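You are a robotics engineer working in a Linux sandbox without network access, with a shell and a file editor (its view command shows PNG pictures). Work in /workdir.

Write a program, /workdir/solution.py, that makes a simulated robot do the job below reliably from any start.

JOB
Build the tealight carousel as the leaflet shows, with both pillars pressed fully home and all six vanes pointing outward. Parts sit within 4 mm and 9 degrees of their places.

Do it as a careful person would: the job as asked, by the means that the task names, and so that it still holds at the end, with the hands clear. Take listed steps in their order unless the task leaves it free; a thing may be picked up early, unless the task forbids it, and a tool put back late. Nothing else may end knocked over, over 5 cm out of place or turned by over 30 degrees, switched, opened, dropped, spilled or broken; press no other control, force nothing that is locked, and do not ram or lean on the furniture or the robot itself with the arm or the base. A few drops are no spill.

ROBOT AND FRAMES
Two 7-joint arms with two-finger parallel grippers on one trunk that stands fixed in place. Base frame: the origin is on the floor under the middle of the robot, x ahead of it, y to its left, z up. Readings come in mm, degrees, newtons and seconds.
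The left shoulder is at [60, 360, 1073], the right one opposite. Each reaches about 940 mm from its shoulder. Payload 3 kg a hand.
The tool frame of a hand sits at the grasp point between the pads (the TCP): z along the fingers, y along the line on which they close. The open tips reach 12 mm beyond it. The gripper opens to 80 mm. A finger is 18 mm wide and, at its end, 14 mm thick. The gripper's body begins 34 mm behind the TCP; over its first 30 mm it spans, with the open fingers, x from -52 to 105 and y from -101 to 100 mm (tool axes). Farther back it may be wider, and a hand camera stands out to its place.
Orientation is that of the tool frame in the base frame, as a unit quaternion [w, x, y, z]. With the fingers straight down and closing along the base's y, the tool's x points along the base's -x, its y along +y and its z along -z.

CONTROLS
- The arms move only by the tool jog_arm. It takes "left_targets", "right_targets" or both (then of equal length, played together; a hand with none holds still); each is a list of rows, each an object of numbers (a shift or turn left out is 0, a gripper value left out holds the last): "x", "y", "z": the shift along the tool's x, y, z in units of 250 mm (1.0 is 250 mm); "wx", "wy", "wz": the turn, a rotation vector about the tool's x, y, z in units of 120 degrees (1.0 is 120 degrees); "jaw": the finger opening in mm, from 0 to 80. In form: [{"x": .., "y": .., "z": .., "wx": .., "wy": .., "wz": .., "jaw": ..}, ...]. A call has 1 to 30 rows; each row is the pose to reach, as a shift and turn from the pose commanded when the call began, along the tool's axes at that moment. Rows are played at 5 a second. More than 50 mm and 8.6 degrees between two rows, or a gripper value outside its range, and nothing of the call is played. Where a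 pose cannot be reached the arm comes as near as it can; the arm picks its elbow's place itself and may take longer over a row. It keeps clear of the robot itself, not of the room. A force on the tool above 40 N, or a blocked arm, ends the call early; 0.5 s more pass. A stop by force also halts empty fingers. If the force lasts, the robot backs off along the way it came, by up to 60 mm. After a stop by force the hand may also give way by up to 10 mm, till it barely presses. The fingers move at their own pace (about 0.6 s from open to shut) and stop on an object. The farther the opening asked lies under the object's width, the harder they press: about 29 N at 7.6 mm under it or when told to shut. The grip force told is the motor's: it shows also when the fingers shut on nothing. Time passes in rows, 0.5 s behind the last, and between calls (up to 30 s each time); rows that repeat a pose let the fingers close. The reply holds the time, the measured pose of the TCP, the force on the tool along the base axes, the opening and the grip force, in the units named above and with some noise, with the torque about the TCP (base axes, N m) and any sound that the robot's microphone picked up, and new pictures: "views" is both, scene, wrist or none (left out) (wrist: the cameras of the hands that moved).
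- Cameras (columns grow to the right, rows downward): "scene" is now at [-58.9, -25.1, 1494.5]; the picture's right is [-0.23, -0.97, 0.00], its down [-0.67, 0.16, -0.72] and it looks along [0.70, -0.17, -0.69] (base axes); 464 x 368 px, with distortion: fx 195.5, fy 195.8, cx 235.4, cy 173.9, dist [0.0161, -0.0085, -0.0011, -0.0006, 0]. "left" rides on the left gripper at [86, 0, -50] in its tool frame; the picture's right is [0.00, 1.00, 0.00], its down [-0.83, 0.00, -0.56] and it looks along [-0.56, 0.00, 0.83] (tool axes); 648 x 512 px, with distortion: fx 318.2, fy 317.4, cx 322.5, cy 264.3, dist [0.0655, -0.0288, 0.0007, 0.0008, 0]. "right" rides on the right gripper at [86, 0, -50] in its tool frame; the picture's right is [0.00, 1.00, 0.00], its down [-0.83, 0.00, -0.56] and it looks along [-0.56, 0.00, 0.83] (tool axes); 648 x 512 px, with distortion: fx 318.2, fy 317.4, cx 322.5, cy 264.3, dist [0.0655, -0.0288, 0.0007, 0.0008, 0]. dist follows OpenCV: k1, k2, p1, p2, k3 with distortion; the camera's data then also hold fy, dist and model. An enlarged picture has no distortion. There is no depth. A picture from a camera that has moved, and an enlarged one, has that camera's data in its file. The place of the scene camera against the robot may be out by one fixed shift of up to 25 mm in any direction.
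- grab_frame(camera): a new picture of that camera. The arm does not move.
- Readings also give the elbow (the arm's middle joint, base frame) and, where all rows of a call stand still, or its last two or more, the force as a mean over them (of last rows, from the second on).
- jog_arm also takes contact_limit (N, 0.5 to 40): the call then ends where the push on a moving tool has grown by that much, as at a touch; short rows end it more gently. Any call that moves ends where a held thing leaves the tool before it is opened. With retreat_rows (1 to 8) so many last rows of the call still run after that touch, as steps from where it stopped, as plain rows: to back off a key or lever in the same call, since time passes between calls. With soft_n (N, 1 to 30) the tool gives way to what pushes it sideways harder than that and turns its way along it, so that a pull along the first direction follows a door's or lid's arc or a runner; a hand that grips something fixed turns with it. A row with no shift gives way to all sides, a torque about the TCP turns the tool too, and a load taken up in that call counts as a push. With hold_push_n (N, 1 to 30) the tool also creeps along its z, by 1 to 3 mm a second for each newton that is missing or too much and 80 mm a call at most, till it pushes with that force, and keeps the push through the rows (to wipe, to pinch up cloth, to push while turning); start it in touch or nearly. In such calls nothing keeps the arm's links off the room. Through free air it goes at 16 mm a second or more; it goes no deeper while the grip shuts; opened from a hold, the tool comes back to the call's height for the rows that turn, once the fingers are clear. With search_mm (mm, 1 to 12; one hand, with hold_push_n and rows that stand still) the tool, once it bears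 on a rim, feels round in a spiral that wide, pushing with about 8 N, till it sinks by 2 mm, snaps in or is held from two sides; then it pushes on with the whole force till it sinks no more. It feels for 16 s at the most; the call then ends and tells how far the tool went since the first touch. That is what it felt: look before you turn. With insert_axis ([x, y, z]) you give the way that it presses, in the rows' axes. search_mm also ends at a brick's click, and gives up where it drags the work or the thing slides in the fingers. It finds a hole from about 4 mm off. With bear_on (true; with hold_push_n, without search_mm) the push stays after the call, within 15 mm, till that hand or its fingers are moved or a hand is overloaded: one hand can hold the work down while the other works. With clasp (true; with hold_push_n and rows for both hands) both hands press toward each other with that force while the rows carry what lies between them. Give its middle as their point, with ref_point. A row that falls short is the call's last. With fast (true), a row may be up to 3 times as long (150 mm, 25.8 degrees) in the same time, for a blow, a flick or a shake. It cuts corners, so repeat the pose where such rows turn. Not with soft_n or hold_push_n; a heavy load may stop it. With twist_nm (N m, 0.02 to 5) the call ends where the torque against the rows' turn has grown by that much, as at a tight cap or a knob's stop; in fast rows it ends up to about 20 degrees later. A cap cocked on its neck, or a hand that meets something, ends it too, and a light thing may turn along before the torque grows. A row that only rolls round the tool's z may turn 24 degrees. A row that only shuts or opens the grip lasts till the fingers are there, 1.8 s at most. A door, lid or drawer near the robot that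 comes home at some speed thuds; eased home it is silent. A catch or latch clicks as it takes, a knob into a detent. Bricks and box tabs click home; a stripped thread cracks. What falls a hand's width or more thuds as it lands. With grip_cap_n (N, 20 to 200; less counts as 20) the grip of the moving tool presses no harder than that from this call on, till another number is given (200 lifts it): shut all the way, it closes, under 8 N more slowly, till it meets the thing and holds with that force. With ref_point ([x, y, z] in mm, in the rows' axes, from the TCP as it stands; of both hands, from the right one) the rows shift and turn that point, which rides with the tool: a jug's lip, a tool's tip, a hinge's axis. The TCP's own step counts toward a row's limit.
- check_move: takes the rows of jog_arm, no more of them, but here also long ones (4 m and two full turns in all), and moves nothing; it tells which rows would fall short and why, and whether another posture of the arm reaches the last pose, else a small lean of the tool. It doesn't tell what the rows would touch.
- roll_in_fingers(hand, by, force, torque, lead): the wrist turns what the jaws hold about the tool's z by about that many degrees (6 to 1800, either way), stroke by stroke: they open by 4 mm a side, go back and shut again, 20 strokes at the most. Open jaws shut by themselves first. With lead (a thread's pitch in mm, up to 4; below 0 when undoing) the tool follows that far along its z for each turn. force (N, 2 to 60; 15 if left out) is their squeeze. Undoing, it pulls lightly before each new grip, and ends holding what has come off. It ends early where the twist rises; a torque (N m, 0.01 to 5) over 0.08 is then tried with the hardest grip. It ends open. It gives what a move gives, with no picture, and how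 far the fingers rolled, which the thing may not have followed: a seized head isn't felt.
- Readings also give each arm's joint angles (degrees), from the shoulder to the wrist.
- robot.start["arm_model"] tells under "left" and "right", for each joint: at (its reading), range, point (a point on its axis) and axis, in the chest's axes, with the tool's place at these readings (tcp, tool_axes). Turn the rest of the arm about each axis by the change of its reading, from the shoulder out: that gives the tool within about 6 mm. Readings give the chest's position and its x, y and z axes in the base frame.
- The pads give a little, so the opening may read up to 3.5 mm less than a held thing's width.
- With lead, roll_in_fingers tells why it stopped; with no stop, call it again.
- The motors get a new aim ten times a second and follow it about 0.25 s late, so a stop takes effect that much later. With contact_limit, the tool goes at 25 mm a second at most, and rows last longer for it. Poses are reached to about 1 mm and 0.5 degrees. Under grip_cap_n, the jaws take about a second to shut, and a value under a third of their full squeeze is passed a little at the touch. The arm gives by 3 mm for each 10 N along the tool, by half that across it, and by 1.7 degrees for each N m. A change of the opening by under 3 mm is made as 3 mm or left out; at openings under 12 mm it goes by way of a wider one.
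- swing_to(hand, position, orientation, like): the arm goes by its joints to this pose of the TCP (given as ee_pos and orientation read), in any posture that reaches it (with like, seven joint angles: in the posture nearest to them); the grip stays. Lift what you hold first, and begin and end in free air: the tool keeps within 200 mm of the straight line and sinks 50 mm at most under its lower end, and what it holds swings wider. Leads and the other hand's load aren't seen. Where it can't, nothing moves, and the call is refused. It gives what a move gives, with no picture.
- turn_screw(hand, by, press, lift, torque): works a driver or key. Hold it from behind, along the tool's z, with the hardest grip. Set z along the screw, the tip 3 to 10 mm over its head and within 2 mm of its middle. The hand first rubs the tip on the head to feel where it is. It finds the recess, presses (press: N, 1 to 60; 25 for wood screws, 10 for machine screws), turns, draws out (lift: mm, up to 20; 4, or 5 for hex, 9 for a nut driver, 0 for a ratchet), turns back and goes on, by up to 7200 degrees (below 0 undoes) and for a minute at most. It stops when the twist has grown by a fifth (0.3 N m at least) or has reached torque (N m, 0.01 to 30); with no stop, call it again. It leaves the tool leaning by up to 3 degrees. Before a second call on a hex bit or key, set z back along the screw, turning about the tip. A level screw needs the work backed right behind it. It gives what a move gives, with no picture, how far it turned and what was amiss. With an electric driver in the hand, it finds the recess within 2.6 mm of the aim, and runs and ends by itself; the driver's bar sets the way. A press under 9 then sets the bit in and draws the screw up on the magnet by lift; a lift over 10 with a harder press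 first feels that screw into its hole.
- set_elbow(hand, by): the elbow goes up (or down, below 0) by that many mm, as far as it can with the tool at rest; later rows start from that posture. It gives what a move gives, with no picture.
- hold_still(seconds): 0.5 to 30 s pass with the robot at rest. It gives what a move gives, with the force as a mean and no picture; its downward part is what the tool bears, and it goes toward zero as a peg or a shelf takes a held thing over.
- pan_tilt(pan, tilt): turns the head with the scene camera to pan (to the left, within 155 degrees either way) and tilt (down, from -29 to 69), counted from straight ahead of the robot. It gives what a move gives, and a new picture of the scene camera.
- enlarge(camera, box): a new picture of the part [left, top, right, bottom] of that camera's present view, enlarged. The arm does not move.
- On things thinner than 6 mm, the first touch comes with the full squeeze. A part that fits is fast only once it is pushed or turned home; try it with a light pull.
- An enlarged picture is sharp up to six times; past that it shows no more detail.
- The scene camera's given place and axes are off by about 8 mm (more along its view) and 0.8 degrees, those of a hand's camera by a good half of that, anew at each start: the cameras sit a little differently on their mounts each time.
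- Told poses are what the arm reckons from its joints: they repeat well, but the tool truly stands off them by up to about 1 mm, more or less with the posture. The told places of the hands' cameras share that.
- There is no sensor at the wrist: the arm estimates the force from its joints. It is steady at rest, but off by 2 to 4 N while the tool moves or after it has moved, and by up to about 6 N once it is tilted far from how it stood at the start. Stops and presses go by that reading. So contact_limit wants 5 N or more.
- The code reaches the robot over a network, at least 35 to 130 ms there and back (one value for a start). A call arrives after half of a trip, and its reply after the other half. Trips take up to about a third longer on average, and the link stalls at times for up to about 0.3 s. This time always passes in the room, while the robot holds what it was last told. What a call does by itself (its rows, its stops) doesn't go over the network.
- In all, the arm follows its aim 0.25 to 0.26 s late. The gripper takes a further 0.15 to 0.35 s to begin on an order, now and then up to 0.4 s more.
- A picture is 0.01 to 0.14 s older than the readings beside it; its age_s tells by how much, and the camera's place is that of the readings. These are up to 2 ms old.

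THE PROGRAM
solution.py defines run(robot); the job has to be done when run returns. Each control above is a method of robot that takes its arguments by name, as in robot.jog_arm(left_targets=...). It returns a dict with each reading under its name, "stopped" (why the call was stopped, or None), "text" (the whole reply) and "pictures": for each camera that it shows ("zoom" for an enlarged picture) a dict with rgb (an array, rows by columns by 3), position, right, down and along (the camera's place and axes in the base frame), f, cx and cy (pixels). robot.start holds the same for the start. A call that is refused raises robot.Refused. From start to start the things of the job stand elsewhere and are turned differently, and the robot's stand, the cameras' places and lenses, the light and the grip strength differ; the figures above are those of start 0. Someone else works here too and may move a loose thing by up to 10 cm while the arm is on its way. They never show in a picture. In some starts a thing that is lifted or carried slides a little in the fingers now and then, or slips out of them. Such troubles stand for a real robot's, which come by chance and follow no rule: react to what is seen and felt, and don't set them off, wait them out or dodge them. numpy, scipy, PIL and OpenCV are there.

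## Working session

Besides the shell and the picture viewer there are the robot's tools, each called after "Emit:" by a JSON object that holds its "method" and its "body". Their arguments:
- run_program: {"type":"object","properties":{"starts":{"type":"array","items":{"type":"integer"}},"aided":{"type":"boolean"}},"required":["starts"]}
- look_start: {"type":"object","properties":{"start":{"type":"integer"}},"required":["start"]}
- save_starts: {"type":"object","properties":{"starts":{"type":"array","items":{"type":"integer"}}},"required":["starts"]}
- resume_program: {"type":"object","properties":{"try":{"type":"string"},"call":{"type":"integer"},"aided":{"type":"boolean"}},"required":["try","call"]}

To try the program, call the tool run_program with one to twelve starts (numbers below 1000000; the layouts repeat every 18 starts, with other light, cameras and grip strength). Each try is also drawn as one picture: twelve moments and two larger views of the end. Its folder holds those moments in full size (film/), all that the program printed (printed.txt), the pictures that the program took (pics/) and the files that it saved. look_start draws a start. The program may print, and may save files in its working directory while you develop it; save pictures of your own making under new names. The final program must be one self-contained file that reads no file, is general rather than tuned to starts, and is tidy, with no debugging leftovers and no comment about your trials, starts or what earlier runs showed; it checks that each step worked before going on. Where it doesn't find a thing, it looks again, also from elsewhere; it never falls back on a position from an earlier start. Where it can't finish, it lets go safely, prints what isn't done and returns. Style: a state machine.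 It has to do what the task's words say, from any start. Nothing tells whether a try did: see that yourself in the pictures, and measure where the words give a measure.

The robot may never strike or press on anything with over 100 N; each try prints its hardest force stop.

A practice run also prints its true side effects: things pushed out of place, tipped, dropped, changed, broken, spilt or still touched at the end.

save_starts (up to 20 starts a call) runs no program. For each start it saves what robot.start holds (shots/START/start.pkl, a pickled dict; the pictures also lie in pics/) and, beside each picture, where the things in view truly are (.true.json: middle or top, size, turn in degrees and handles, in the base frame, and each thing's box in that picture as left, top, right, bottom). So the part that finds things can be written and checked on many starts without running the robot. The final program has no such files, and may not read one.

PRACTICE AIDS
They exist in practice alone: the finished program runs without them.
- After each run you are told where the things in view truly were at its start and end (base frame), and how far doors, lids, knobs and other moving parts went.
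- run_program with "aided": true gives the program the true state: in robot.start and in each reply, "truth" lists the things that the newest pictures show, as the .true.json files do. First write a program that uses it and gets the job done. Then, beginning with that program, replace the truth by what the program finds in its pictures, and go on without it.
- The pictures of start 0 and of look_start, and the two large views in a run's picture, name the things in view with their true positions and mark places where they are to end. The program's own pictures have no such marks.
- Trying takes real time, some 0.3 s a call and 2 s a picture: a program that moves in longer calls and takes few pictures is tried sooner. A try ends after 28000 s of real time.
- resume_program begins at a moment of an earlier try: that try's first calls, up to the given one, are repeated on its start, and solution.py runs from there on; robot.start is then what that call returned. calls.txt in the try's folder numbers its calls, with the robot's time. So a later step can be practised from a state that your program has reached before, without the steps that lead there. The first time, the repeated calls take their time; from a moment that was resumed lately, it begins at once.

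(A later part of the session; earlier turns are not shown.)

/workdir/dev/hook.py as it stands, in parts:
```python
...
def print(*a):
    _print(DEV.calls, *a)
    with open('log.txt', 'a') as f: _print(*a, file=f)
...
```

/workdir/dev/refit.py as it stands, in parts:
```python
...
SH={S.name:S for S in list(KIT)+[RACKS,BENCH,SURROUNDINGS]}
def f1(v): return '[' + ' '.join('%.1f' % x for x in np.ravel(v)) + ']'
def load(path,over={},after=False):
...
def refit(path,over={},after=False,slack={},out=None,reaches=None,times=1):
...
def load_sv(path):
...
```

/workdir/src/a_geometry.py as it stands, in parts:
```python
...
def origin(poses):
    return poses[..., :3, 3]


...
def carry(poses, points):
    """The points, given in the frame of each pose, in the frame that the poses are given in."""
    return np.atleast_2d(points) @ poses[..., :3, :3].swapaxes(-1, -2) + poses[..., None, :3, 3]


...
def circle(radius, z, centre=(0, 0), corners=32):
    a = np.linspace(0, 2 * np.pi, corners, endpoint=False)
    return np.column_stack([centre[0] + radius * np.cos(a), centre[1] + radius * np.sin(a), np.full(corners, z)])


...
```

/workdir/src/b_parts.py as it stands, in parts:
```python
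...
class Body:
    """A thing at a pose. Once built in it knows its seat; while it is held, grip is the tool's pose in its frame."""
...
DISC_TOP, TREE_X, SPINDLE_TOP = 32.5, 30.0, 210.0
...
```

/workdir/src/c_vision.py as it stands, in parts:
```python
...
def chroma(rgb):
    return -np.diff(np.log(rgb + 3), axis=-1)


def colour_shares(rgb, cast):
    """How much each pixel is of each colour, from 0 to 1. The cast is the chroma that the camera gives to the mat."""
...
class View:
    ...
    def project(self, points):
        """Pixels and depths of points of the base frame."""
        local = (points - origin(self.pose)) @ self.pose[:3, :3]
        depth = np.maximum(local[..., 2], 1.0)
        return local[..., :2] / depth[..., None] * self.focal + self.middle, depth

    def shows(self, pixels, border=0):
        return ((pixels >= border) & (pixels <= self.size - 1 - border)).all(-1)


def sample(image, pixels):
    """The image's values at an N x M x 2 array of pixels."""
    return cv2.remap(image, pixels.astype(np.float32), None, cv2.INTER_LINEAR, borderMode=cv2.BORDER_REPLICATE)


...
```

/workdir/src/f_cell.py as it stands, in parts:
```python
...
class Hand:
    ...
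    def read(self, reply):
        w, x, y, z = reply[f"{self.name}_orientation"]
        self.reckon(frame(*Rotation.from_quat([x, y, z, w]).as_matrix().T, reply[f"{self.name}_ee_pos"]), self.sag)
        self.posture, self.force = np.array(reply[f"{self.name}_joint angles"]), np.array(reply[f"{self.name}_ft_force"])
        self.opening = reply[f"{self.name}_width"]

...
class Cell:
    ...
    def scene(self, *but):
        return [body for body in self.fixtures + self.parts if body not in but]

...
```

```bash
cd /workdir && cat src/c_vision.py; cat dev/hook.py; cat dev/refit.py; cat dev/t44.py
```

```text
# ---------------------------------------------------------------------------------------------------------------------
# Vision: fitting the models to the edges in pictures
# ---------------------------------------------------------------------------------------------------------------------

CONTRAST = np.array([[1 / 3, 1, 0], [1 / 3, -1, 1], [1 / 3, 0, -1]], np.float32) * np.float32([1, 2, 2])
# The support that is granted to a body whose outline is hidden.
UNSEEN = 0.62
KINDRED = {"wood": "warm", "walnut": "warm", "brass": "warm", "white": "grey"}


def ramp(values, low, high):
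    return np.clip((values - low) / (high - low), 0, 1)


def chroma(rgb):
    return -np.diff(np.log(rgb + 3), axis=-1)


def colour_shares(rgb, cast):
    """How much each pixel is of each colour, from 0 to 1. The cast is the chroma that the camera gives to the mat."""
    a, b = np.moveaxis(chroma(rgb) - cast, -1, 0)
    red, green = ramp(a - 1.2 * np.maximum(b, 0), 0.3, 0.5), ramp(-a, 0.18, 0.34)
    warm = ramp(a + b, 0.2, 0.36) * (1 - red) * (1 - green)
    walnut = warm * ramp(a - b, 0.04, 0.13)
    grey = 1 - np.maximum(np.maximum(red, green), warm)
    return {"red": red, "green": green, "warm": warm, "walnut": walnut, "wood": warm - walnut, "grey": grey,
            "brass": warm * ramp(b, 0.35, 0.55), "white": grey * ramp(a, 0.01, 0.05)}


class View:
    """A picture without distortion, with the pose of its camera and the hands as they stood when it was taken."""

    def __init__(self, picture, pose, hand, cast, blockers=()):
        self.rgb = picture["rgb"].astype(np.float32)
        self.focal, self.middle = picture["f"], np.array([picture["cx"], picture["cy"]])
        self.size = np.array(self.rgb.shape[1::-1])
        self.pose, self.hand, self.cast, self.blockers = pose, hand, cast, list(blockers)
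        self.pads = None

    def shares(self):
        """The picture's colours, with white and black told from the mat by their brightness."""
        rgb = cv2.GaussianBlur(self.rgb, (0, 0), 1.0 if self.focal > 600 else 0.6)
        shares, light = colour_shares(rgb, self.cast), rgb.mean(2)
        mat = np.median(light[shares["grey"] >= np.percentile(shares["grey"], 80)])
        return dict(shares, white=shares["white"] * (light > 1.12 * mat), black=light < 0.45 * mat, brass=shares["wood"])

    def project(self, points):
        """Pixels and depths of points of the base frame."""
        local = (points - origin(self.pose)) @ self.pose[:3, :3]
        depth = np.maximum(local[..., 2], 1.0)
        return local[..., :2] / depth[..., None] * self.focal + self.middle, depth

    def shows(self, pixels, border=0):
        return ((pixels >= border) & (pixels <= self.size - 1 - border)).all(-1)


def sample(image, pixels):
    """The image's values at an N x M x 2 array of pixels."""
    return cv2.remap(image, pixels.astype(np.float32), None, cv2.INTER_LINEAR, borderMode=cv2.BORDER_REPLICATE)


def lumps_on_rays(eye, points, bodies):
    """Yields body, lump and where each ray enters and leaves it, for the lumps that come near any of the rays."""
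    rays = unit(points - eye)
    for body in bodies:
        if length(np.cross(rays, body.centre - eye)).min() < body.shape.radius:
            back = inverse(body.pose)
            local_eye, local_points = carry(back, eye)[0], carry(back, points)
            local_rays = rays @ body.pose[:3, :3]
            for lump in body.shape.lumps:
                near = length(np.cross(local_rays, lump.centre - local_eye)) < lump.radius
                if near.any():
                    enter, leave = np.ones(len(points)), np.zeros(len(points))
                    enter[near], leave[near] = lump.crossing(local_eye, local_points[near])
                    yield body, lump, enter, leave


def outline(body, view, scene, count=240):
    """Points on the body's visible outlines, the outward normals of their planes of sight, and their pieces."""
    eye = carry(inverse(body.pose), origin(view.pose))[0]
    pieces = body.shape.pieces
    edges, owners = [], []
    for i, piece in enumerate(pieces):
        sight = eye - piece.edges[:, 0]
        if isinstance(piece, Mark):
            seen = ((sight * piece.must_face).sum(1) > 0) & ((sight * piece.must_not_face).sum(1) < 0)
            seen &= angle(sight, -piece.must_not_face[0]) < (75 if piece.colour == "shade" else 85)
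        else:
            seen = (sight[:, None] * piece.edge_normals).sum(-1).prod(1) < 0
        edges.append(piece.edges[seen])
        owners += [i] * seen.sum()
    edges, owners = np.concatenate(edges), np.array(owners, int)
    if not len(edges):
        return edges[:, 0], edges[:, 1], owners
    span = length(np.cross(unit(edges[:, 0] - eye), unit(edges[:, 1] - eye)))
    span *= np.array([(sum(span[owners == i]) + 1e-6) ** -0.3 for i in range(len(pieces))])[owners]
    at = np.interp((np.arange(count) + 0.5) / count * span.sum(), np.append(0, span.cumsum()), np.arange(len(span) + 1))
    edges, owners = edges[at.astype(int)], owners[at.astype(int)]
    points = edges[:, 0] + (at % 1)[:, None] * (edges[:, 1] - edges[:, 0])
    normals = unit(np.cross(edges[:, 0] - eye, edges[:, 1] - eye))
    inside = np.array([piece.centre for piece in pieces])[owners] - eye
    normals *= -np.sign((normals * inside).sum(1))[:, None]
    colours = body.shape.colours[owners]

    world = carry(body.pose, points)
    keep = view.shows(view.project(world)[0], 6)
    beside = carry(body.pose, points + 0.4 * normals)
    marked = np.array([isinstance(piece, Mark) for piece in pieces])[owners]
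    others = [other for other in scene if other is not body] + view.blockers
    for other, lump, enter, leave in lumps_on_rays(origin(view.pose), beside, [body] + others):
        crossed = (leave > enter) & ~(marked & (lump is body.shape.lumps[0]) & (other is body))
        keep &= ~(crossed & (enter < 0.998)) & ~(crossed & (colours == lump.colour) & (other is body))
    return points[keep], normals[keep], owners[keep]


def edge_candidates(view, points, normals, colours, reach, count=4):
    """For each outline point, the likeliest edges within reach: their planes of sight (camera axes) and scores."""
    pixels, depth = view.project(points)
    across = unit((normals @ view.pose[:3, :3])[:, :2])
    along = across[:, ::-1] * (1, -1)
    wanted = reach * view.focal / np.median(depth)
    pitch = max(1.0, wanted / 24)
    steps = np.arange(-int(wanted / pitch) - 8, int(wanted / pitch) + 9) * pitch
    lines = pixels[:, None] + steps[:, None] * across[:, None]
    rgb = sum(sample(view.rgb, lines + k * pitch * along[:, None]) for k in (-2, -1, 0, 1, 2)) / 5
    tones = rgb @ CONTRAST
    slope = ndimage.gaussian_filter1d(tones, 1.2, axis=1, order=1)
    size = length(slope)
    grain = np.median(size)
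    strength = np.maximum(size - grain, 0) / (ndimage.uniform_filter1d(tones[..., 0], 7, axis=1) + 15)
    score = strength / (strength + 0.04) * side_agreement(view, rgb, slope, colours)
    before, after = np.roll(size, 1, 1), np.roll(size, -1, 1)
    score *= (size >= before) & (size > after) & view.shows(lines, 2)
    score[:, :6] = score[:, -6:] = 0
    offset = steps + pitch * 0.5 * (after - before) / np.maximum(2 * size - before - after, 1e-6)
    best = np.argsort(-score, axis=1)[:, :count]
    score, offset = np.take_along_axis(score, best, 1), np.take_along_axis(offset, best, 1)
    found = pixels[:, None] + np.where(score > 0, offset, 0)[..., None] * across[:, None] - view.middle
    planes = np.dstack([np.repeat(across[:, None], count, 1), -(found * across[:, None]).sum(-1) / view.focal])
    return unit(planes), score


def side_agreement(view, rgb, slope, colours):
    """How well the colours on the two sides of each spot on the lines suit the edge of a piece of its colour."""
    shares = colour_shares(rgb, view.cast)
    agreement = np.ones(rgb.shape[:2])
    for colour in set(colours):
        rows = colours == colour
        if colour in ("shade", "black"):
            agreement[rows] = np.where(slope[rows, :, 0] > 0, 1.0, 0.1)
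        elif colour != "metal":
            own = ndimage.uniform_filter1d(shares[colour][rows], 3, axis=1)
            kin = ndimage.uniform_filter1d(shares[KINDRED.get(colour, colour)][rows], 3, axis=1)
            agreement[rows] = (0.15 + 0.85 * np.roll(kin, 3, 1)) * (1 - 0.6 * np.roll(own, -4, 1))
    return agreement


def fit(loose, views, scene, reaches=(3.0, 1.2, 0.6), drift=None, mounts=False):
    """Moves the loose bodies till their outlines lie on the edges in the views.

    loose maps each body to how far it may be off: along and about the axes of its pivot. drift gives, for each hand,
    how far its pictures may have been taken from their told poses. With mounts, one common correction of each hand's
    camera is found as well. Returns for each body the share of its outline that was found, and these corrections.
    """
    bodies = list(loose)
    hands = sorted({view.hand for view in views}) if mounts else []
    drift = drift or {}
    spreads = [loose[body] for body in bodies] + [(6, 6, 6, 0.8, 0.8, 0.8)] * len(hands)
    spreads += [drift.get(view.hand, 0.2) * np.array([1, 1, 1, 0.15, 0.15, 0.15]) for view in views]
    stiffness = 1 / np.square(np.array(spreads, float).ravel())
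    x = np.zeros((len(spreads), 6))
    blocks = [[len(bodies) + len(hands) + j] + [len(bodies) + i for i, hand in enumerate(hands) if hand == view.hand]
              for j, view in enumerate(views)]
    pivots, view_starts = [body.pivot for body in bodies], [view.pose for view in views]
    body_starts = [inverse(body.pivot) @ body.pose for body in bodies]
    for reach in reaches:
        matches = []
        for (i, body), (j, view) in itertools.product(enumerate(bodies), enumerate(views)):
            if body.shape is OPEN_PADS and body is not view.pads:
                continue
            points, normals, owners = outline(body, view, scene)
            if len(points) > 5:
                world, normals = carry(body.pose, points), normals @ body.pose[:3, :3].T
                colours = body.shape.colours[owners]
                matches.append((i, j, points) + edge_candidates(view, world, normals, colours, reach))
        for width in reach * np.array([0.7, 0.5, 0.35, 0.25, 0.25]):
            curvature, pull = np.diag(stiffness), stiffness * x.ravel()
            found, wanted = np.zeros((2, len(bodies)))
            for i, j, points, planes, scores in matches:
                body, view = bodies[i], views[j]
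                world = carry(body.pose, points)
                local = (world - origin(view.pose)) @ view.pose[:3, :3]
                pixel = np.median(local[:, 2]) / view.focal
                errors = (planes * local[:, None]).sum(-1)
                weights = scores / (1 + np.square(errors / max(width, 0.6 * pixel))) ** 2
                rows = np.arange(len(points)), weights.argmax(1)
                error, weight, plane = errors[rows], weights[rows], planes[rows]
                normal = plane @ view.pose[:3, :3].T @ pivots[i][:3, :3]
                lever = carry(inverse(pivots[i]), world) - x[i, :3]
                of_body = np.hstack([normal, np.radians(np.cross(lever, normal))])
                of_view = -np.hstack([plane, np.radians(np.cross(local, plane))])
                jacobian = np.hstack([of_body] + [of_view] * len(blocks[j]))
                index = (6 * np.array([i] + blocks[j])[:, None] + np.arange(6)).ravel()
                weighted = jacobian.T * weight / np.square(0.3 + 1.5 * pixel)
                curvature[np.ix_(index, index)] += weighted @ jacobian
                pull[index] += weighted @ error
                found[i] += ((np.abs(error) < 0.3 + pixel) * np.minimum(scores[rows] / 0.3, 1)).sum()
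                wanted[i] += len(points)
            x -= np.linalg.solve(curvature, pull).reshape(-1, 6)
            for i, body in enumerate(bodies):
                body.move_to(pivots[i] @ nudged(HERE, x[i]) @ body_starts[i], bodies)
            for j, view in enumerate(views):
                view.pose = view_starts[j] @ nudged(HERE, x[blocks[j]].sum(0))
    for view, pose in zip(views, view_starts):
        view.fitted, view.pose = view.pose, pose
    support = dict(zip(bodies, (found + 20 * UNSEEN) / (wanted + 20)))
    return support, {hand: nudged(HERE, x[len(bodies) + i]) for i, hand in enumerate(hands)}
# ---- dev hook: log, overlays, checkpoints ----
import pickle, time, os, base64
np.set_printoptions(precision=1, suppress=True, linewidth=220)
class DEV: most = 0; calls = 0; n = 0; t = 0; b = None; stop = None; resume = None; pics = True; t0 = time.time(); cpu = 0
def f1(v): return '[' + ' '.join('%.1f' % x for x in np.ravel(v)) + ']'
_print = print
def log(*a):
    with open('log.txt', 'a') as f: _print('%3d %4.0fs' % (DEV.calls, DEV.t), *a, file=f)
def print(*a):
    _print(DEV.calls, *a)
    with open('log.txt', 'a') as f: _print(*a, file=f)
class Proxy:
    def __init__(s, r): s._r = r; s.start = r.start; s.Refused = r.Refused
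    def __getattr__(s, name):
        def f(**k):
            try: rep = getattr(s._r, name)(**k)
            except s.Refused as e:
                log('   REFUSED', name, str(e)[:120], {a: np.round(b, 2).tolist() for a, b in k.items() if a in ('position', 'orientation', 'like')}, [(h.name, f1(h.posture)) for h in DEV.b.cell.hands]); raise
            DEV.calls += 1; dt = rep.get('t', DEV.t) - DEV.t; DEV.t = rep.get('t', DEV.t)
            if name == 'swing_to':
                c = DEV.b.cell; h = getattr(c, k['hand']); got = np.array(rep[k['hand'] + '_joint angles'])
                if np.abs(got - k['like']).max() > 4: log('   POSTURE', h.name, 'off', f1(got - k['like']))
                with open('swings.pkl', 'ab') as f_: pickle.dump(dict(call=DEV.calls, hand=h.name, a=h.posture, like=np.array(k['like']), b=got, dt=time.process_time() - DEV.cpu, t=dt, stopped=rep['stopped'], sound=rep['text'][-400:],
                    hands=[(x.posture, x.opening, x.load and x.load.shape.name, x.load and x.grip) for x in c.hands], parts=[(p.shape.name, p.pose) for p in c.at_rest()]), f_)
            DEV.cpu = time.process_time()
            for l in rep['text'].split('\n'):
                if 'leant' in l or 'fell short' in l or 'falls short' in l or 'short of' in l: log('   TEXT', name, l[:160])
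            snd = [l for l in rep['text'].split('\n') if 'sound' in l.lower() or 'heard' in l.lower() or 'microphone' in l.lower()]
            if snd: log('   SOUND', name, snd[0][:100])
            if rep.get('stopped'): log('   STOP', name, rep['stopped'][:110].replace('the force on the tool changed by as much as was asked', 'contact').split(';')[0])
            DEV.last = rep
            return rep
        return f
_fit = fit
def fit(loose, views, scene, reaches=(3.0, 1.2, 0.6), drift=None, mounts=False):
    before = {b: b.pose for b in loose}; piv = {b: b.pivot for b in loose}
    out = _fit(loose, views, scene, reaches, drift, mounts)
    if drift and DEV.b and not isinstance(reaches, tuple):
        DEV.n += 1; s = DEV.b.seat; txt = []
        for b in loose:
            txt.append('%s %.2f %s' % (b.shape.name[:4], out[0][b], f1(step_between(HERE, inverse(piv[b]) @ b.pose @ inverse(before[b]) @ piv[b]))))
            if s and b.shape is s.shape and length(origin(b.pose) - origin(s.pose())) < 120: txt[-1] += ' misfit ' + f1(s.misfit(b.pose))
        log('   m%03d' % DEV.n, ' | '.join(txt), 'drift', f1(step_between(views[-1].pose, views[-1].fitted)[:3]) if len(views) > 1 else '')
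        ims = []
        for v in views:
            keep, v.pose = v.pose, v.fitted; im = np.clip(v.rgb[..., ::-1] * 1.2, 0, 255).astype('u1').copy()
            for b in loose:
                pts = outline(b, v, scene, 300)[0]
                if len(pts):
                    for x, y in v.project(carry(b.pose, pts))[0]: cv2.circle(im, (int(x * 16), int(y * 16)), 9, (255, 255, 0), -1, cv2.LINE_AA, 4)
            v.pose = keep; im = im[::-1, ::-1].copy(); cv2.putText(im, 'm%d %s' % (DEV.n, v.hand), (4, 18), 0, 0.6, (0, 255, 255), 1); ims.append(cv2.resize(im, (648, 512)))
        cv2.imwrite('m%03d.jpg' % DEV.n, np.hstack(ims), [1, 88])
        if DEV.pics:
            pickle.dump(dict(loose=[(b.shape.name, before[b], b.grip, loose[b], b.pose) for b in loose], scene=[(b.shape.name, b.pose) for b in scene if b not in loose], reaches=reaches, drift=drift,
                views=[dict(jpg=cv2.imencode('.webp', v.rgb.astype('u1'), [cv2.IMWRITE_WEBP_QUALITY, 97])[1], f=v.focal, cx=v.middle[0], cy=v.middle[1], pose=v.pose, hand=v.hand, cast=v.cast) for v in views],
                hands=[(h.name, h.tool, h.opening) for h in DEV.b.cell.hands]), open('m%03d.pkl' % DEV.n, 'wb'))
    return out
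_slide = Cell.slide
def slide(self, hand, goal, stride=20.0, **g):
    f0 = hand.force; r = _slide(self, hand, goal, stride, **g); e = step_between(goal, hand.tool)
    if r or length(e) > 1.0 or length(hand.force - f0) > 5 or stride <= 2: log('   slide', hand.name, 'off', f1(e), 'F', f1(f0), f1(hand.force))
    return r
Cell.slide = slide
_follow = Cell.follow
def follow(self, hand, way):
    for leg in way:
        a = hand.posture; _jog = self.jog
        def jog(h, tools, **k):
            t = DEV.t; r = _jog(h, tools, **k); d = h.arm.apart(h.posture, leg[-1]); e = step_between(tools[-1], h.tool)
            with open('legs.pkl', 'ab') as f_: pickle.dump(dict(call=DEV.calls, hand=h.name, a=a, like=leg[-1], b=h.posture, rows=len(leg), t=DEV.t - t, e=e, d=d), f_)
            if d > 25 or length(e) > 2.5: log('   LEG', h.name, len(leg), 'apart %.0f' % d, f1(a), f1(leg[-1]), 'off', f1(h.posture - leg[-1]), f1(e))
            return r
        self.jog = jog
        try: _follow(self, hand, [leg])
        finally: del self.jog
Cell.follow = follow
def snapshot(b):
    c = b.cell
    return dict(start=DEV.start, hands=[(h.mount_error, h.cast) for h in c.hands], anchor=c.fixtures[0].pose, parts=[(p.shape.name, p.pose) for p in c.parts],
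                seats=[(c.parts.index(s.part) if s.part else None, s.pressed) for s in b.seats], calls=DEV.calls, n=DEV.n)
def pack(v): return dict(jpg=cv2.imencode('.webp', v.rgb.astype('u1'), [cv2.IMWRITE_WEBP_QUALITY, 97])[1], f=v.focal, cx=v.middle[0], cy=v.middle[1], pose=v.pose, hand=v.hand, cast=v.cast,
                        blockers=[(b.shape.name, b.pose, [(l.corners) for l in b.shape.lumps]) for b in v.blockers])
_confirm = Stock.confirm
def confirm(self, views):
    pickle.dump(dict(cp=snapshot(DEV.b), views=[pack(v) for v in views], held=[i for i, p in enumerate(self.cell.parts) if p.grip is not None]), open('sv%03d.pkl' % DEV.calls, 'wb'))
    before = {p: p.pose for p in self.cell.parts}; _confirm(self, views)
    if before: log('   confirm: gone', [(p.shape.name, f1(origin(q))) for p, q in before.items() if p not in self.cell.parts], 'moved', [(p.shape.name, f1(step_between(before[p], p.pose))) for p in self.cell.parts if length(origin(p.pose) - origin(before[p])) > 2])
Stock.confirm = confirm
_register = Stock.register
def register(self, hand, *parts):
    _register(self, hand, *parts); s = DEV.b.seat; at = parts[0].centre if parts else origin(s.pose()) if s else origin(hand.tool)
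    log('   sag', hand.name, 'tool', f1(step_between(hand.told, hand.tool)), 'there', f1(carry(hand.sag, at)[0] - at))
Stock.register = register
_search = search
def search(shape, *a, **k):
    f = _search(shape, *a, **k)
    if f.score < 1.1 or DEV.b.stock.surveys > 1: log('   search', shape.name, 'colour %.2f edges %.2f doubt %.2f' % f[1:], f1(origin(f.pose)), 'tilt %.0f' % angle(f.pose[:3, 2], Z))
    return f
def wrap(name):
    f = getattr(Builder, name)
    def g(self):
        c = self.cell; DEV.b = self; extra = ''
        if name == 'choose' and not any(h.load for h in c.hands):
            pickle.dump(snapshot(self), open('cp%03d.pkl' % DEV.calls, 'wb'))
            if DEV.stop and DEV.stop(self): log('dev stop'); return None
        if name == 'recover' and self.mishaps > DEV.most: log('dev stop: mishaps'); return None
        p = self.plan
        if name == 'approach':
            tool = p.part.pose @ p.approach
            extra = '%s %s cost %.1f at %s tilt %.0f w %.1f skew %s part tilt %.0f' % (p.hand.name, p.part.shape.name, p.cost, f1(origin(tool)), angle(tool[:3, 2], -Z), p.width, f1(rotvec(inverse(p.grip) @ p.approach)), angle(p.part.pose[:3, 2], Z))
        if name == 'drag': extra = '%s %s cost %.1f at %s pull %s' % (p.touch.hand.name, p.touch.part.shape.name, p.cost, f1(origin(p.touch.part.pose @ p.touch.approach)), f1(p.pull))
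        if name in ('insert', 'put_down', 'hand_over'): extra = '%s cost %.1f opening %.1f' % (self.hand.name, p.cost, self.hand.opening)
        if name not in ('choose', 'route', 'grasp', 'release'): log(name.upper(), extra)
        r = f(self)
        if name == 'survey': log('   parts', len(c.parts), 'seated', sum(s.part is not None for s in self.seats), 'top %.1f' % c.top, f1(origin(c.fixtures[0].pose)))
        if name == 'finish':
            for q in c.parts: log('  ', q.shape.name, f1(q.centre), 'tilt %.1f yaw %.1f' % (angle(q.pose[:3, 2], Z), heading(q.pose))) if not q.seat or q.shape in (BASE, TURNTABLE, HUB) else 0
        return r
    g.__name__ = name; setattr(Builder, name, g)
for _n in 'survey choose drag square_up approach grasp route put_down hand_over insert release press spin recover finish'.split(): wrap(_n)
def run(robot):
    robot = Proxy(robot); cp = DEV.resume and pickle.loads(base64.b64decode(DEV.resume))
    if cp: robot.start = cp['start']
    DEV.start = {k: v for k, v in robot.start.items() if k not in ('pictures', 'text')}
    DEV.start['pictures'] = {k: dict(p, rgb=np.zeros(p['rgb'].shape[:2] + (0,), 'u1')) for k, p in robot.start['pictures'].items()}
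    b = Builder(robot)
    if cp:
        c = b.cell; DEV.calls, DEV.n = cp['calls'], cp['n']; SH = {S.name: S for S in KIT}
        for h, (m, k) in zip(c.hands, cp['hands']): h.mount_error, h.cast = m, k
        c.fixtures = [Body(S, cp['anchor']) for S in (RACKS, BENCH, SURROUNDINGS)]; c.top = cp['anchor'][2, 3]; c.parts = [Body(SH[n], p) for n, p in cp['parts']]
        for s, (i, pr) in zip(b.seats, cp['seats']): s.fill(None if i is None else c.parts[i]); s.pressed = pr
        c.settle(); b.stock.surveys = 1; real = b.survey
        def first(): b.survey = real; return b.choose
        b.survey = first
    if 'prepare' in globals(): prepare(b)
    b.run(); print('end; real %.0f s, cpu %.0f s, mishaps %d' % (time.time() - DEV.t0, time.process_time(), b.mishaps))
import glob,pickle,sys
exec('\n\n'.join(open(f).read() for f in sorted(glob.glob('/workdir/src/*.py'))))
np.set_printoptions(precision=1,suppress=True,linewidth=200)
SH={S.name:S for S in list(KIT)+[RACKS,BENCH,SURROUNDINGS]}
def f1(v): return '[' + ' '.join('%.1f' % x for x in np.ravel(v)) + ']'
def load(path,over={},after=False):
    d=pickle.load(open(path,'rb')); S=dict(SH,**over); loose={}
    for n,before,grip,sl,aft in d['loose']:
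        b=Body(S[n],aft if after else before); b.grip=grip; loose[b]=sl
    scene=[Body(S[n],p) for n,p in d['scene']]+list(loose); views=[]
    for v in d['views']:
        bl=[Body(hand_shape(round(o),h!=v['hand']),t) for h,t,o in d['hands']]
        views.append(View(dict(rgb=cv2.imdecode(v['jpg'],1),f=v['f'],cx=v['cx'],cy=v['cy']),v['pose'],v['hand'],v['cast'],bl))
    return loose,views,scene,d
def refit(path,over={},after=False,slack={},out=None,reaches=None,times=1):
    loose,views,scene,d=load(path,over,after); before={b:b.pose for b in loose}; piv={b:b.pivot for b in loose}
    loose={b:slack.get(b.shape.name,s) for b,s in loose.items()}
    for _ in range(times): sup=fit(loose,views,scene,reaches or d['reaches'],d['drift'])[0]
    txt=' | '.join('%s %.2f %s'%(b.shape.name[:4],sup[b],f1(step_between(HERE,inverse(piv[b])@b.pose@inverse(before[b])@piv[b]))) for b in loose)
    if out:
        ims=[]
        for v in views:
            v.pose=v.fitted; im=np.clip(v.rgb[...,::-1]*1.2,0,255).astype('u1').copy()
            for b in loose:
                pts=outline(b,v,scene,200)[0]
                if len(pts):
                    for x,y in v.project(carry(b.pose,pts))[0]: cv2.circle(im,(int(x*16),int(y*16)),8,(255,255,0),-1,cv2.LINE_AA,4)
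            ims.append(cv2.resize(im[::-1,::-1],(648,512)))
        cv2.imwrite(out,np.hstack(ims))
    return txt,sup,loose
class Fake:
    Refused=Exception
    def __init__(s,start): s.start=start
def load_sv(path):
    d=pickle.load(open(path,'rb')); cp=d['cp']; b=Builder(Fake(cp['start'])); c=b.cell
    c.fixtures=[Body(S,cp['anchor']) for S in (RACKS,BENCH,SURROUNDINGS)]; c.top=cp['anchor'][2,3]; c.parts=[Body(SH[n],p) for n,p in cp['parts']]
    for s,(i,pr) in zip(b.seats,cp['seats']): s.fill(None if i is None else c.parts[i]); s.pressed=pr
    views=[]
    for v in d['views']:
        bl=[Body(SH[n] if n in SH else Shape(n,[Lump(x) for x in L]),p) for n,p,L in v['blockers']]
        views.append(View(dict(rgb=cv2.imdecode(v['jpg'],1),f=v['f'],cx=v['cx'],cy=v['cy']),v['pose'],v['hand'],v['cast'],bl))
    for i in d['held']: c.parts[i].grip=HERE; c.right.load=c.parts[i]
    return b,views
def sheet(views,bodies,scene,out='/workdir/pics/m.png',cols=3):
    ims=[]
    for v in views:
        im=np.clip(v.rgb[...,::-1]*1.1,0,255).astype('u1').copy()
        for b in bodies:
            pts=outline(b,v,scene,120)[0]
            if len(pts):
                for x,y in v.project(carry(b.pose,pts))[0]: cv2.circle(im,(int(x*16),int(y*16)),6,(255,255,0),-1,cv2.LINE_AA,4)
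        ims.append(cv2.resize(im[::-1,::-1],(648,512)))
    ims+=[ims[0]*0]*(-len(ims)%cols)
    cv2.imwrite(out,np.vstack([np.hstack(ims[i:i+cols]) for i in range(0,len(ims),cols)]))
def load_cp(path):
    cp=pickle.load(open(path,'rb')); b=Builder(Fake(cp['start'])); c=b.cell
    c.fixtures=[Body(S,cp['anchor']) for S in (RACKS,BENCH,SURROUNDINGS)]; c.top=cp['anchor'][2,3]; c.parts=[Body(SH[n],p) for n,p in cp['parts']]
    for s,(i,pr) in zip(b.seats,cp['seats']): s.fill(None if i is None else c.parts[i]); s.pressed=pr
    return b
exec(open('/workdir/dev/refit.py').read())
run=sys.argv[1]
b,views=load_sv(f'runs/{run}/sv032.pkl' if len(sys.argv)<3 else f'runs/{run}/sv{sys.argv[2]}.pkl'); c=b.cell
cp=pickle.load(open(sorted(glob.glob(f'runs/{run}/cp*.pkl'))[0],'rb'))
known=c.fixtures+[Body(SH[n],p) for n,p in cp['parts'] if n!='turntable']
ims=[]
for v in [views[i] for i in (0,3,4,5)]:
    e=Evidence(v,TURNTABLE,known); im=(v.rgb[...,::-1]*0.6).astype('u1')
    for col,bgr in (('white',(255,255,0)),('wood',(0,255,0))): im[e.maps[col][...,0]==0]=bgr
    ims.append(im[::-1,::-1])
cv2.imwrite('dev/mont.png',np.vstack([np.hstack(ims[:2]),np.hstack(ims[2:])]))
print({k:len(v) for k,v in TURNTABLE.dots.items()})
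area = origin(c.fixtures[0].pose)[:2] + np.array([(-260, -620), (185, 200)])
for ar in (area,np.array([(850,50),(950,170.)])):
  for _ in range(3):
    f=search(TURNTABLE,views,known,ar,c.fixtures[0].pose); print(f1(origin(f.pose)),angle(f.pose[:3,2],Z).round(),np.round(f[1:],2).tolist())
```

```bash
cd /workdir && ls dev | tr '\n' ' '; echo; ls shots 2>/dev/null | tr '\n' ' '; echo; cat dev/t45.py; cat dev/dry.py; ls runs/024_start4 | head -20; grep -n "search" runs/024_start4/log.txt | head -20
```

```text
a.log b.log ba.py bal.py cal18.pkl col.pkl dbgway.py dims.py dry.py e1.py e2.py e3.py e4.py e5.py e6.py ed.py fail11.pkl fail16.pkl fail6.pkl hook.py kin.py lay0.pkl lay1.pkl lay10.pkl lay11.pkl lay12.pkl lay13.pkl lay14.pkl lay15.pkl lay16.pkl lay17.pkl lay2.pkl lay3.pkl lay4.pkl lay5.pkl lay6.pkl lay7.pkl lay8.pkl lay9.pkl lg.py lib.py lib0.py m1.png meas.py mont.png mont.py par.sh refit.py stat.py sw.pkl t1.py t10.py t11.py t12.py t13.py t14.py t15.py t16.py t17.py t18.py t19.py t2.py t20.py t21.py t22.py t23.py t24.py t25.py t26.py t27.py t28.py t29.py t3.py t30.py t31.py t32.py t33.py t34.py t35.py t4.py t40.py t41.py t42.py t43.py t44.py t45.py t46.py t47.py t5.py t6.py t7.py t8.py t8a.log t8b.log t9.py v1.py v2.py v3.py why.py x1.py 
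0 1 10 11 12 13 14 15 16 17 2 3 4 5 6 7 8 9 
"""t45.py out-size x y z half sv... : crops around a point in the best views of surveys"""
exec(open('/workdir/dev/refit.py').read())
P=np.array(sys.argv[1:4],float); half=float(sys.argv[4]); rows=[]
for p in sys.argv[5:]:
    b,views=load_sv(p); c=b.cell; ims=[]
    views=sorted([v for v in views if v.shows(v.project(P[None])[0],25)[0]],key=lambda v:v.project(P[None])[1][0])[:3]
    for v in views:
        px,d=v.project(P[None]); r=half*v.focal/d[0]; k=215/r
        M=np.array([[k,0,215-k*px[0,0]],[0,k,215-k*px[0,1]]]); im=cv2.warpAffine(np.clip(v.rgb[...,::-1]*1.2,0,255).astype('u1'),M,(430,430),flags=cv2.INTER_CUBIC)
        for q in c.parts:
            pts=outline(q,v,c.scene(),100)[0]
            if len(pts):
                for x,y in v.project(carry(q.pose,pts))[0]@M[:,:2].T+M[:,2]: cv2.circle(im,(int(x*16),int(y*16)),8,(255,255,0),-1,cv2.LINE_AA,4)
        ims.append(im[::-1,::-1])
    rows.append(np.hstack(ims+[np.zeros((430,430,3),'u1')]*(3-len(ims))))
cv2.imwrite('dev/mont.png',np.vstack(rows))
# the real Builder on stored layouts, with a kinematic stand-in for the robot and perfect sight
import glob,pickle,sys,time,os
for _f in sorted(glob.glob('/workdir/src/*.py')): exec(compile(open(_f).read(),_f,'exec'))
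if 'PRE' in os.environ: exec(open(os.environ['PRE']).read())
SH={S.name:S for S in list(KIT)+[RACKS]}; OUT=[]; G={}
MOV=['pad','fing','root']*2+['palm','nub','link7','pilot','cam','stalk','upper','elbow','fore','fore2','wr','wr2']+['load']*9
def desc(tool): return '(%d,%d,%d|%d°)'%(*origin(tool),angle(tool[:3,2],-Z))
class R:
    Refused=KeyError
    def __init__(s,st): s.start=st
def setp(h,q,tool=None):
    h.posture=q; h.reckon(h.arm.forward(q) if tool is None else tool,HERE)
def swing(c,h,stops):
    for q in stops: setp(h,q[-1]); G['legs']+=1
def jog(c,h,tools,**k):
    q=h.posture; qs=[]
    if 'hold_push_n' in k: tools=shift(-1.5*Z)@tools
    for t in tools:
        q2,ok=h.arm.solve(t[None],q[None],4); q=q2[0]; qs.append(q)
        if length(origin(h.arm.forward(q))-origin(t))>3: OUT.append('!%s:short%.0f %s %s'%(G['state'],length(origin(h.arm.forward(q))-origin(t)),desc(t),q.round())); break
    b=G['b']; p=b.plan; skip=[getattr(p,'part',None),G.get('last')]; o=c.other(h)
    bodies=c.at_rest(*skip); names=[x.shape.name for x in bodies for l in x.shape.lumps]; S=h.solids(np.array(qs),h.opening)
    ot=joined([x.solids for x in bodies]+[o.solids(o.posture,o.opening)]); names+=['other']*30
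    g=clearances(S,ot)
    if g.min()<0.5:
        i,j=np.unravel_index(g.argmin(),g.shape); m=clearances(Solids(ot.poses[None,j:j+1],ot.halves[j:j+1],ot.roundings[j:j+1]),Solids(S.poses[i],S.halves,S.roundings))[0].argmin()
        OUT.append('!%s:%s-%s%.1f'%(G['state'],MOV[m],names[j],g.min()))
    setp(h,q,tools[-1])
def set_jaws(c,h,w):
    h.opening=w or G['w']
_close=Builder.close_on
def close_on(b,h,part,a,w): G['w']=w; _close(b,h,part,a,w); G['w']=0
Builder.close_on=close_on
def survey(st):
    c=st.cell
    if not c.fixtures:
        lay=pickle.load(open(f"dev/lay{G['s']}.pkl",'rb')); a=origin(lay[0][1]).copy(); a[0]=795; a[2]=740
        c.fixtures=[Body(S,shift(a)) for S in (RACKS,BENCH,SURROUNDINGS)]; c.top=740; c.parts=[Body(SH[n],p) for n,p in lay[1:]]; st.assign([])
    for name,place,yaw,lean in FIRST_LOOKS[1:]:
        h=getattr(c,name); q=c.clear_posture(h,shift(place)@DOWNWARD)
        if q is not None: c.try_travel(h,q)
Cell.follow=swing; Cell.jog=jog; Cell.set_jaws=set_jaws; Stock.survey=survey; Stock.register=lambda st,h,*p:0; Stock.measure=lambda st,loose,*a,**k:{b:1.0 for b in loose}
def wrap(name):
    f=getattr(Builder,name)
    def g(b):
        G['state']=name; p=b.plan; t=time.time()
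        if name=='approach':
            OUT.append('\n  '*int(p.cost>4)+'|%s:%s%.1f'%(p.part.shape.name[:2],p.hand.name[0].upper(),p.cost)+(desc(p.part.pose@p.approach)+'pt%d w%d r%d t%d'%(angle(p.part.pose[:3,2],Z),p.width,*rotvec(inverse(p.grip)@p.approach)[::2]) if p.cost>2.5 else '')); G['last']=p.part
        if name in('put_down','hand_over') or name=='insert' and p.cost>2.5: OUT.append('%s%.1f'%(name[:4],p.cost))
        if name=='drag': OUT.append('\n  |DRAG %s %s%.1f %s pull %s'%(p.touch.part.shape.name,p.touch.hand.name[0],p.cost,desc(p.touch.part.pose@p.touch.approach),p.pull.round())); G['last']=p.touch.part
        if name=='spin': OUT.append('spin'); G['last']=b.spin_needed()[0].part
        if name=='press': G['last']=b.seat.part
        if name=='recover' and b.mishaps>2: return None
        if name=='square_up': OUT.append('SQ'); tl=p.part.pose@p.approach; yaw=rotvec(tl@inverse(p.grip)@inverse(p.part.pose))[2]; c=shift(origin(tl))
        r=f(b)
        if name=='drag': b.cell.parts.append(p.touch.part); p.touch.part.pose=shift(p.pull)@p.touch.part.pose
        if name=='square_up': b.cell.parts.append(p.part); p.part.pose=c@about(Z,yaw-12*np.sign(yaw))@inverse(c)@p.part.pose
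        if time.time()-t>10: OUT.append('[%s %ds]'%(name,time.time()-t))
        return r
    g.__name__=name; setattr(Builder,name,g)
for n in 'survey choose drag square_up approach grasp route put_down hand_over insert release press spin recover finish'.split(): wrap(n)
_print=print
def print(*a,**k): OUT.append('<%s>'%' '.join(map(str,a)))
import re
for s in map(int,sys.argv[1:]):
    OUT.clear(); G.update(s=s,legs=0); T0=time.time(); b=G['b']=Builder(R(pickle.load(open(f'shots/{s}/start.pkl','rb')))); b.run()
    _print(s,'%ds legs%d'%(time.time()-T0,G['legs']),re.sub(r'\|\w\w:R[012]\.\d (?=\||\n|<)','',' '.join(OUT)),flush=True)
calls.txt
cp031.pkl
cp065.pkl
cp100.pkl
cp1031.pkl
cp1063.pkl
cp130.pkl
cp164.pkl
cp198.pkl
cp219.pkl
cp253.pkl
cp267.pkl
cp276.pkl
cp306.pkl
cp343.pkl
cp354.pkl
cp393.pkl
cp404.pkl
cp450.pkl
cp498.pkl
4: 31   44s    search turntable colour 0.13 edges 0.94 doubt 0.00 [847.0 -59.4 740.2] tilt 29
161:450  679s    search beam colour 0.52 edges 0.94 doubt 0.00 [603.8 -256.6 740.1] tilt 0
248:715 1108s    search vane colour 0.83 edges 0.94 doubt 0.00 [580.0 -546.3 743.3] tilt 83
249:715 1108s    search vane colour -0.02 edges 0.88 doubt 0.00 [829.4 -410.0 763.6] tilt 3
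274:789 1226s    search vane colour -0.01 edges 0.89 doubt 0.00 [620.8 -409.4 763.7] tilt 3
342:995 1560s    search vane colour -0.01 edges 0.47 doubt 0.00 [1028.9 -384.1 743.4] tilt 84
351:1031 1618s    search vane colour -0.07 edges 0.62 doubt 0.00 [958.7 -383.2 752.0] tilt 30
358:1063 1671s    search vane colour 0.07 edges 0.62 doubt 0.00 [1023.0 -341.8 743.3] tilt 84
```

```bash
cd /workdir && cat > dev/t48.py <<'E'
exec(open('/workdir/dev/refit.py').read())
for run in sys.argv[1:]:
    cp=pickle.load(open(sorted(glob.glob(f'runs/{run}/cp*.pkl'),key=lambda p:int(p.split('cp')[-1][:-4]))[0],'rb'))
    print(run,f1(origin(cp['anchor'])))
    for n,p in cp['parts']:
        b=Body(SH[n],p)
        if n in('vane','beam'): print('  ',n,f1(origin(p)),'centre',f1(b.centre),'x',np.round(p[:3,0],2).tolist(),'z',np.round(p[:3,2],2).tolist(),'low %.1f'%carry(p,b.shape.corners)[:,2].min())
E
python3 dev/t48.py 024_start4; python3 - <<'E'
import json,glob
for f in sorted(glob.glob('/workdir/shots/4/pics/*scene.true.json')):
    d=json.load(open(f)); d=d['things'] if isinstance(d,dict) and 'things' in d else d
    for t in d:
        if any(k in t.get('name','') for k in('vane','beam')): print({k:v for k,v in t.items() if k!='box'})
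E
ls runs/024_start4/sv*; python3 dev/t45.py 570 -280 745 75 runs/024_start4/sv031.pkl
```

```text
024_start4 [795.2 -24.3 739.2]
   beam [604.6 -256.5 739.5] centre [604.3 -256.4 744.5] x [-0.07, -1.0, -0.0] z [-0.05, 0.0, 1.0] low 738.9
   vane [620.3 -409.4 764.5] centre [620.1 -452.4 763.2] x [-0.0, -1.0, -0.06] z [-0.02, -0.06, 1.0] low 751.4
   vane [828.2 -409.9 764.0] centre [828.1 -452.9 762.6] x [-0.0, -1.0, -0.06] z [-0.01, -0.06, 1.0] low 750.8
   vane [880.1 -410.1 764.2] centre [880.1 -453.1 762.7] x [0.0, -1.0, -0.07] z [-0.0, -0.07, 1.0] low 751.1
   vane [578.0 -564.1 743.5] centre [620.6 -565.7 749.0] x [0.99, -0.07, 0.12] z [0.06, 0.99, 0.11] low 738.7
   vane [757.2 -481.5 743.5] centre [760.0 -524.1 748.9] x [0.03, -0.99, 0.12] z [0.99, 0.05, 0.14] low 738.9
   vane [533.9 -230.1 751.7] centre [569.8 -206.4 753.2] x [0.82, 0.56, 0.06] z [0.34, -0.4, -0.85] low 738.9
{'name': 'cross beam', 'centre': [604.0, -257.0, 745.0], 'size': [172.0, 22.0, 10.0], 'yaw': -94.0, 'tilt': 0, 'foot_top_z': [740.0, 750.0]}
{'name': 'vane', 'centre': [620.0, -453.0, 764.0], 'size': [94.0, 34.0, 29.0], 'yaw': -90.0, 'tilt': 4, 'foot_top_z': [746.0, 781.0]}
{'name': 'vane', 'centre': [573.0, -211.0, 745.0], 'size': [94.0, 34.0, 29.0], 'yaw': 34.0, 'tilt': 31, 'foot_top_z': [721.0, 769.0]}
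{'name': 'vane', 'centre': [760.0, -525.0, 750.0], 'size': [94.0, 34.0, 29.0], 'yaw': -88.0, 'tilt': 83, 'foot_top_z': [726.0, 774.0]}
{'name': 'vane', 'centre': [621.0, -567.0, 750.0], 'size': [94.0, 34.0, 29.0], 'yaw': -4.0, 'tilt': 83, 'foot_top_z': [726.0, 774.0]}
runs/024_start4/sv031.pkl
runs/024_start4/sv1031.pkl
runs/024_start4/sv1063.pkl
runs/024_start4/sv450.pkl
runs/024_start4/sv715.pkl
runs/024_start4/sv789.pkl
runs/024_start4/sv995.pkl
```

View /workdir/dev/mont.png

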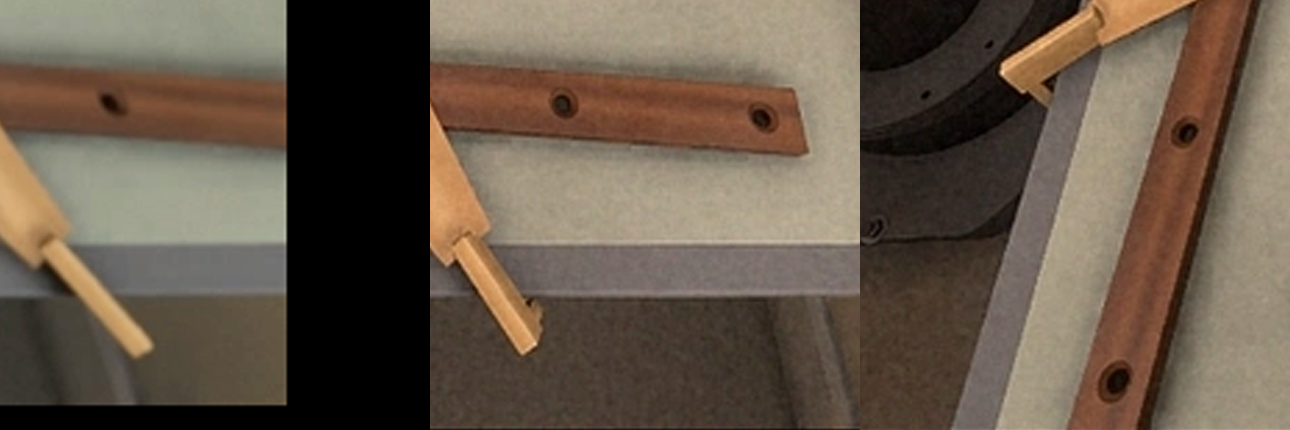

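```bash
cd /workdir && cat > dev/t49.py <<'E'
exec(open('/workdir/dev/refit.py').read())
for run in sorted(glob.glob('runs/*')):
    num=lambda p:int(''.join(c for c in p.split('/')[-1] if c.isdigit()))
    svs=sorted(glob.glob(run+'/sv*.pkl'),key=num); cps=sorted(glob.glob(run+'/cp*.pkl'),key=num)
    if not svs or not cps or num(svs[0])>40: continue
    b,views=load_sv(svs[0]); cp=pickle.load(open(cps[0],'rb'))
    tt=[p for n,p in cp['parts'] if n=='turntable']
    if not tt: print(run,'none'); continue
    out=[]
    for v in views:
        px,d=v.project(carry(tt[0],circle(20,DISC_TOP,corners=24)))
        if not v.shows(px,5).all(): continue
        rgb=cv2.GaussianBlur(v.rgb,(0,0),0.6); sh=colour_shares(rgb,v.cast); light=rgb.mean(2); mat=np.median(light[sh['grey']>=np.percentile(sh['grey'],80)])
        t=sample(rgb,px[None])[0]; ab=np.median(chroma(t)-v.cast,0); out.append('%.2f,%.2f,%.2f'%(*ab,np.median(t.mean(1))/mat))
    print(run[5:],' '.join(out[:6]))
E
python3 dev/t49.py
```

```text
020_start0 0.04,-0.05,1.22 0.02,-0.06,1.30 0.02,-0.06,1.27 0.03,-0.06,1.24 0.03,-0.06,1.42 0.03,-0.05,1.45
020_start11 0.04,-0.04,1.31 0.02,-0.04,1.35 0.01,-0.04,1.38 0.10,0.04,1.03 0.03,-0.05,1.47 0.03,-0.06,1.54
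021_start10 0.06,-0.04,1.35 0.06,-0.02,1.31 0.06,-0.03,1.36 0.05,-0.04,1.31 0.06,-0.05,1.53 0.06,-0.04,1.57
021_start11 0.04,-0.05,1.31 0.02,-0.04,1.36 0.01,-0.04,1.39 0.09,0.02,1.06 0.03,-0.05,1.46 0.03,-0.05,1.55
021_start12 0.04,-0.03,1.29 0.09,-0.00,1.27 0.05,-0.02,1.27 0.04,-0.04,1.45 0.04,-0.03,1.49 0.08,-0.02,1.42
021_start16 0.05,-0.04,1.30 0.06,-0.04,1.32 0.06,-0.04,1.40 0.09,0.01,1.12 0.04,-0.05,1.46 0.04,-0.06,1.53
021_start6 0.04,-0.05,1.24 0.05,-0.04,1.30 0.04,-0.04,1.31 0.05,-0.04,1.21 0.04,-0.05,1.38 0.04,-0.04,1.42
021_start7 0.05,-0.04,1.32 0.05,-0.04,1.37 0.04,-0.04,1.35 0.11,0.05,1.12 0.04,-0.05,1.47 0.04,-0.04,1.53
022_start10 0.06,-0.04,1.34 0.06,-0.03,1.32 0.06,-0.04,1.38 0.05,-0.05,1.31 0.06,-0.05,1.53 0.05,-0.04,1.58
022_start12 0.04,-0.03,1.29 0.09,-0.01,1.30 0.05,-0.01,1.27 0.04,-0.04,1.46 0.05,-0.03,1.51 0.08,-0.02,1.41
022_start6 0.04,-0.05,1.25 0.05,-0.04,1.31 0.04,-0.04,1.28 0.04,-0.04,1.18 0.04,-0.05,1.39 0.04,-0.05,1.40
022_start7 0.05,-0.04,1.34 0.04,-0.04,1.38 0.04,-0.04,1.33 0.12,0.06,1.09 0.04,-0.05,1.46 0.04,-0.05,1.54
023_start1 0.06,-0.01,1.19 0.15,0.16,0.92 0.03,-0.02,1.30 0.06,-0.01,1.24 0.05,-0.02,1.38 0.05,-0.02,1.45
023_start12 0.03,-0.03,1.29 0.09,-0.01,1.25 0.05,-0.01,1.26 0.04,-0.03,1.45 0.04,-0.03,1.52 0.09,-0.02,1.43
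023_start15 -0.05,-0.06,1.28 0.10,0.02,1.21 -0.04,-0.05,1.31 -0.05,-0.06,1.50 -0.05,-0.05,1.57 0.06,-0.04,1.39
023_start2 0.02,-0.06,1.25 0.03,-0.05,1.31 0.03,-0.05,1.28 0.01,-0.06,1.24 0.01,-0.07,1.43 0.01,-0.06,1.44
023_start5 -0.03,-0.08,1.33 0.07,-0.03,1.34 0.05,-0.05,1.43 0.06,0.03,1.03 -0.03,-0.08,1.53 -0.03,-0.08,1.58
023_start7 0.05,-0.04,1.34 0.04,-0.04,1.39 0.04,-0.04,1.37 0.12,0.06,1.06 0.04,-0.05,1.46 0.04,-0.05,1.53
024_start13 0.05,-0.04,1.31 0.07,-0.01,1.30 0.05,-0.04,1.39 0.04,-0.04,1.33 0.03,-0.05,1.53 0.04,-0.05,1.56
024_start14 0.04,-0.04,1.35 0.06,-0.04,1.37 0.05,-0.04,1.34 0.13,0.11,1.00 0.03,-0.05,1.45 0.03,-0.05,1.58
runs/024_start15 none
024_start16 0.05,-0.04,1.31 0.06,-0.04,1.36 0.05,-0.04,1.40 0.10,0.02,1.14 0.04,-0.06,1.48 0.04,-0.06,1.54
024_start17 0.05,-0.04,1.34 0.06,-0.03,1.36 0.04,-0.04,1.34 0.04,-0.05,1.48 0.04,-0.05,1.52 0.04,-0.05,1.37
024_start3 0.01,-0.02,1.25 0.18,0.15,0.92 0.02,-0.02,1.23 0.01,-0.03,1.38 0.02,-0.02,1.41 0.06,-0.02,1.34
024_start4 0.01,-0.06,1.25 0.03,-0.06,1.32 0.03,-0.06,1.33 0.01,-0.06,1.29 0.01,-0.07,1.41 0.01,-0.07,1.46
024_start5 -0.03,-0.08,1.33 0.06,-0.04,1.35 0.05,-0.05,1.43 0.05,0.03,1.02 -0.02,-0.09,1.52 -0.02,-0.09,1.57
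024_start8 0.05,-0.05,1.33 0.05,-0.04,1.37 0.05,-0.04,1.33 0.15,0.09,1.09 0.05,-0.05,1.44 0.05,-0.05,1.53
024_start9 0.02,-0.05,1.25 0.03,-0.05,1.27 0.03,-0.06,1.27 0.02,-0.05,1.21 0.02,-0.06,1.41 0.02,-0.06,1.42
```

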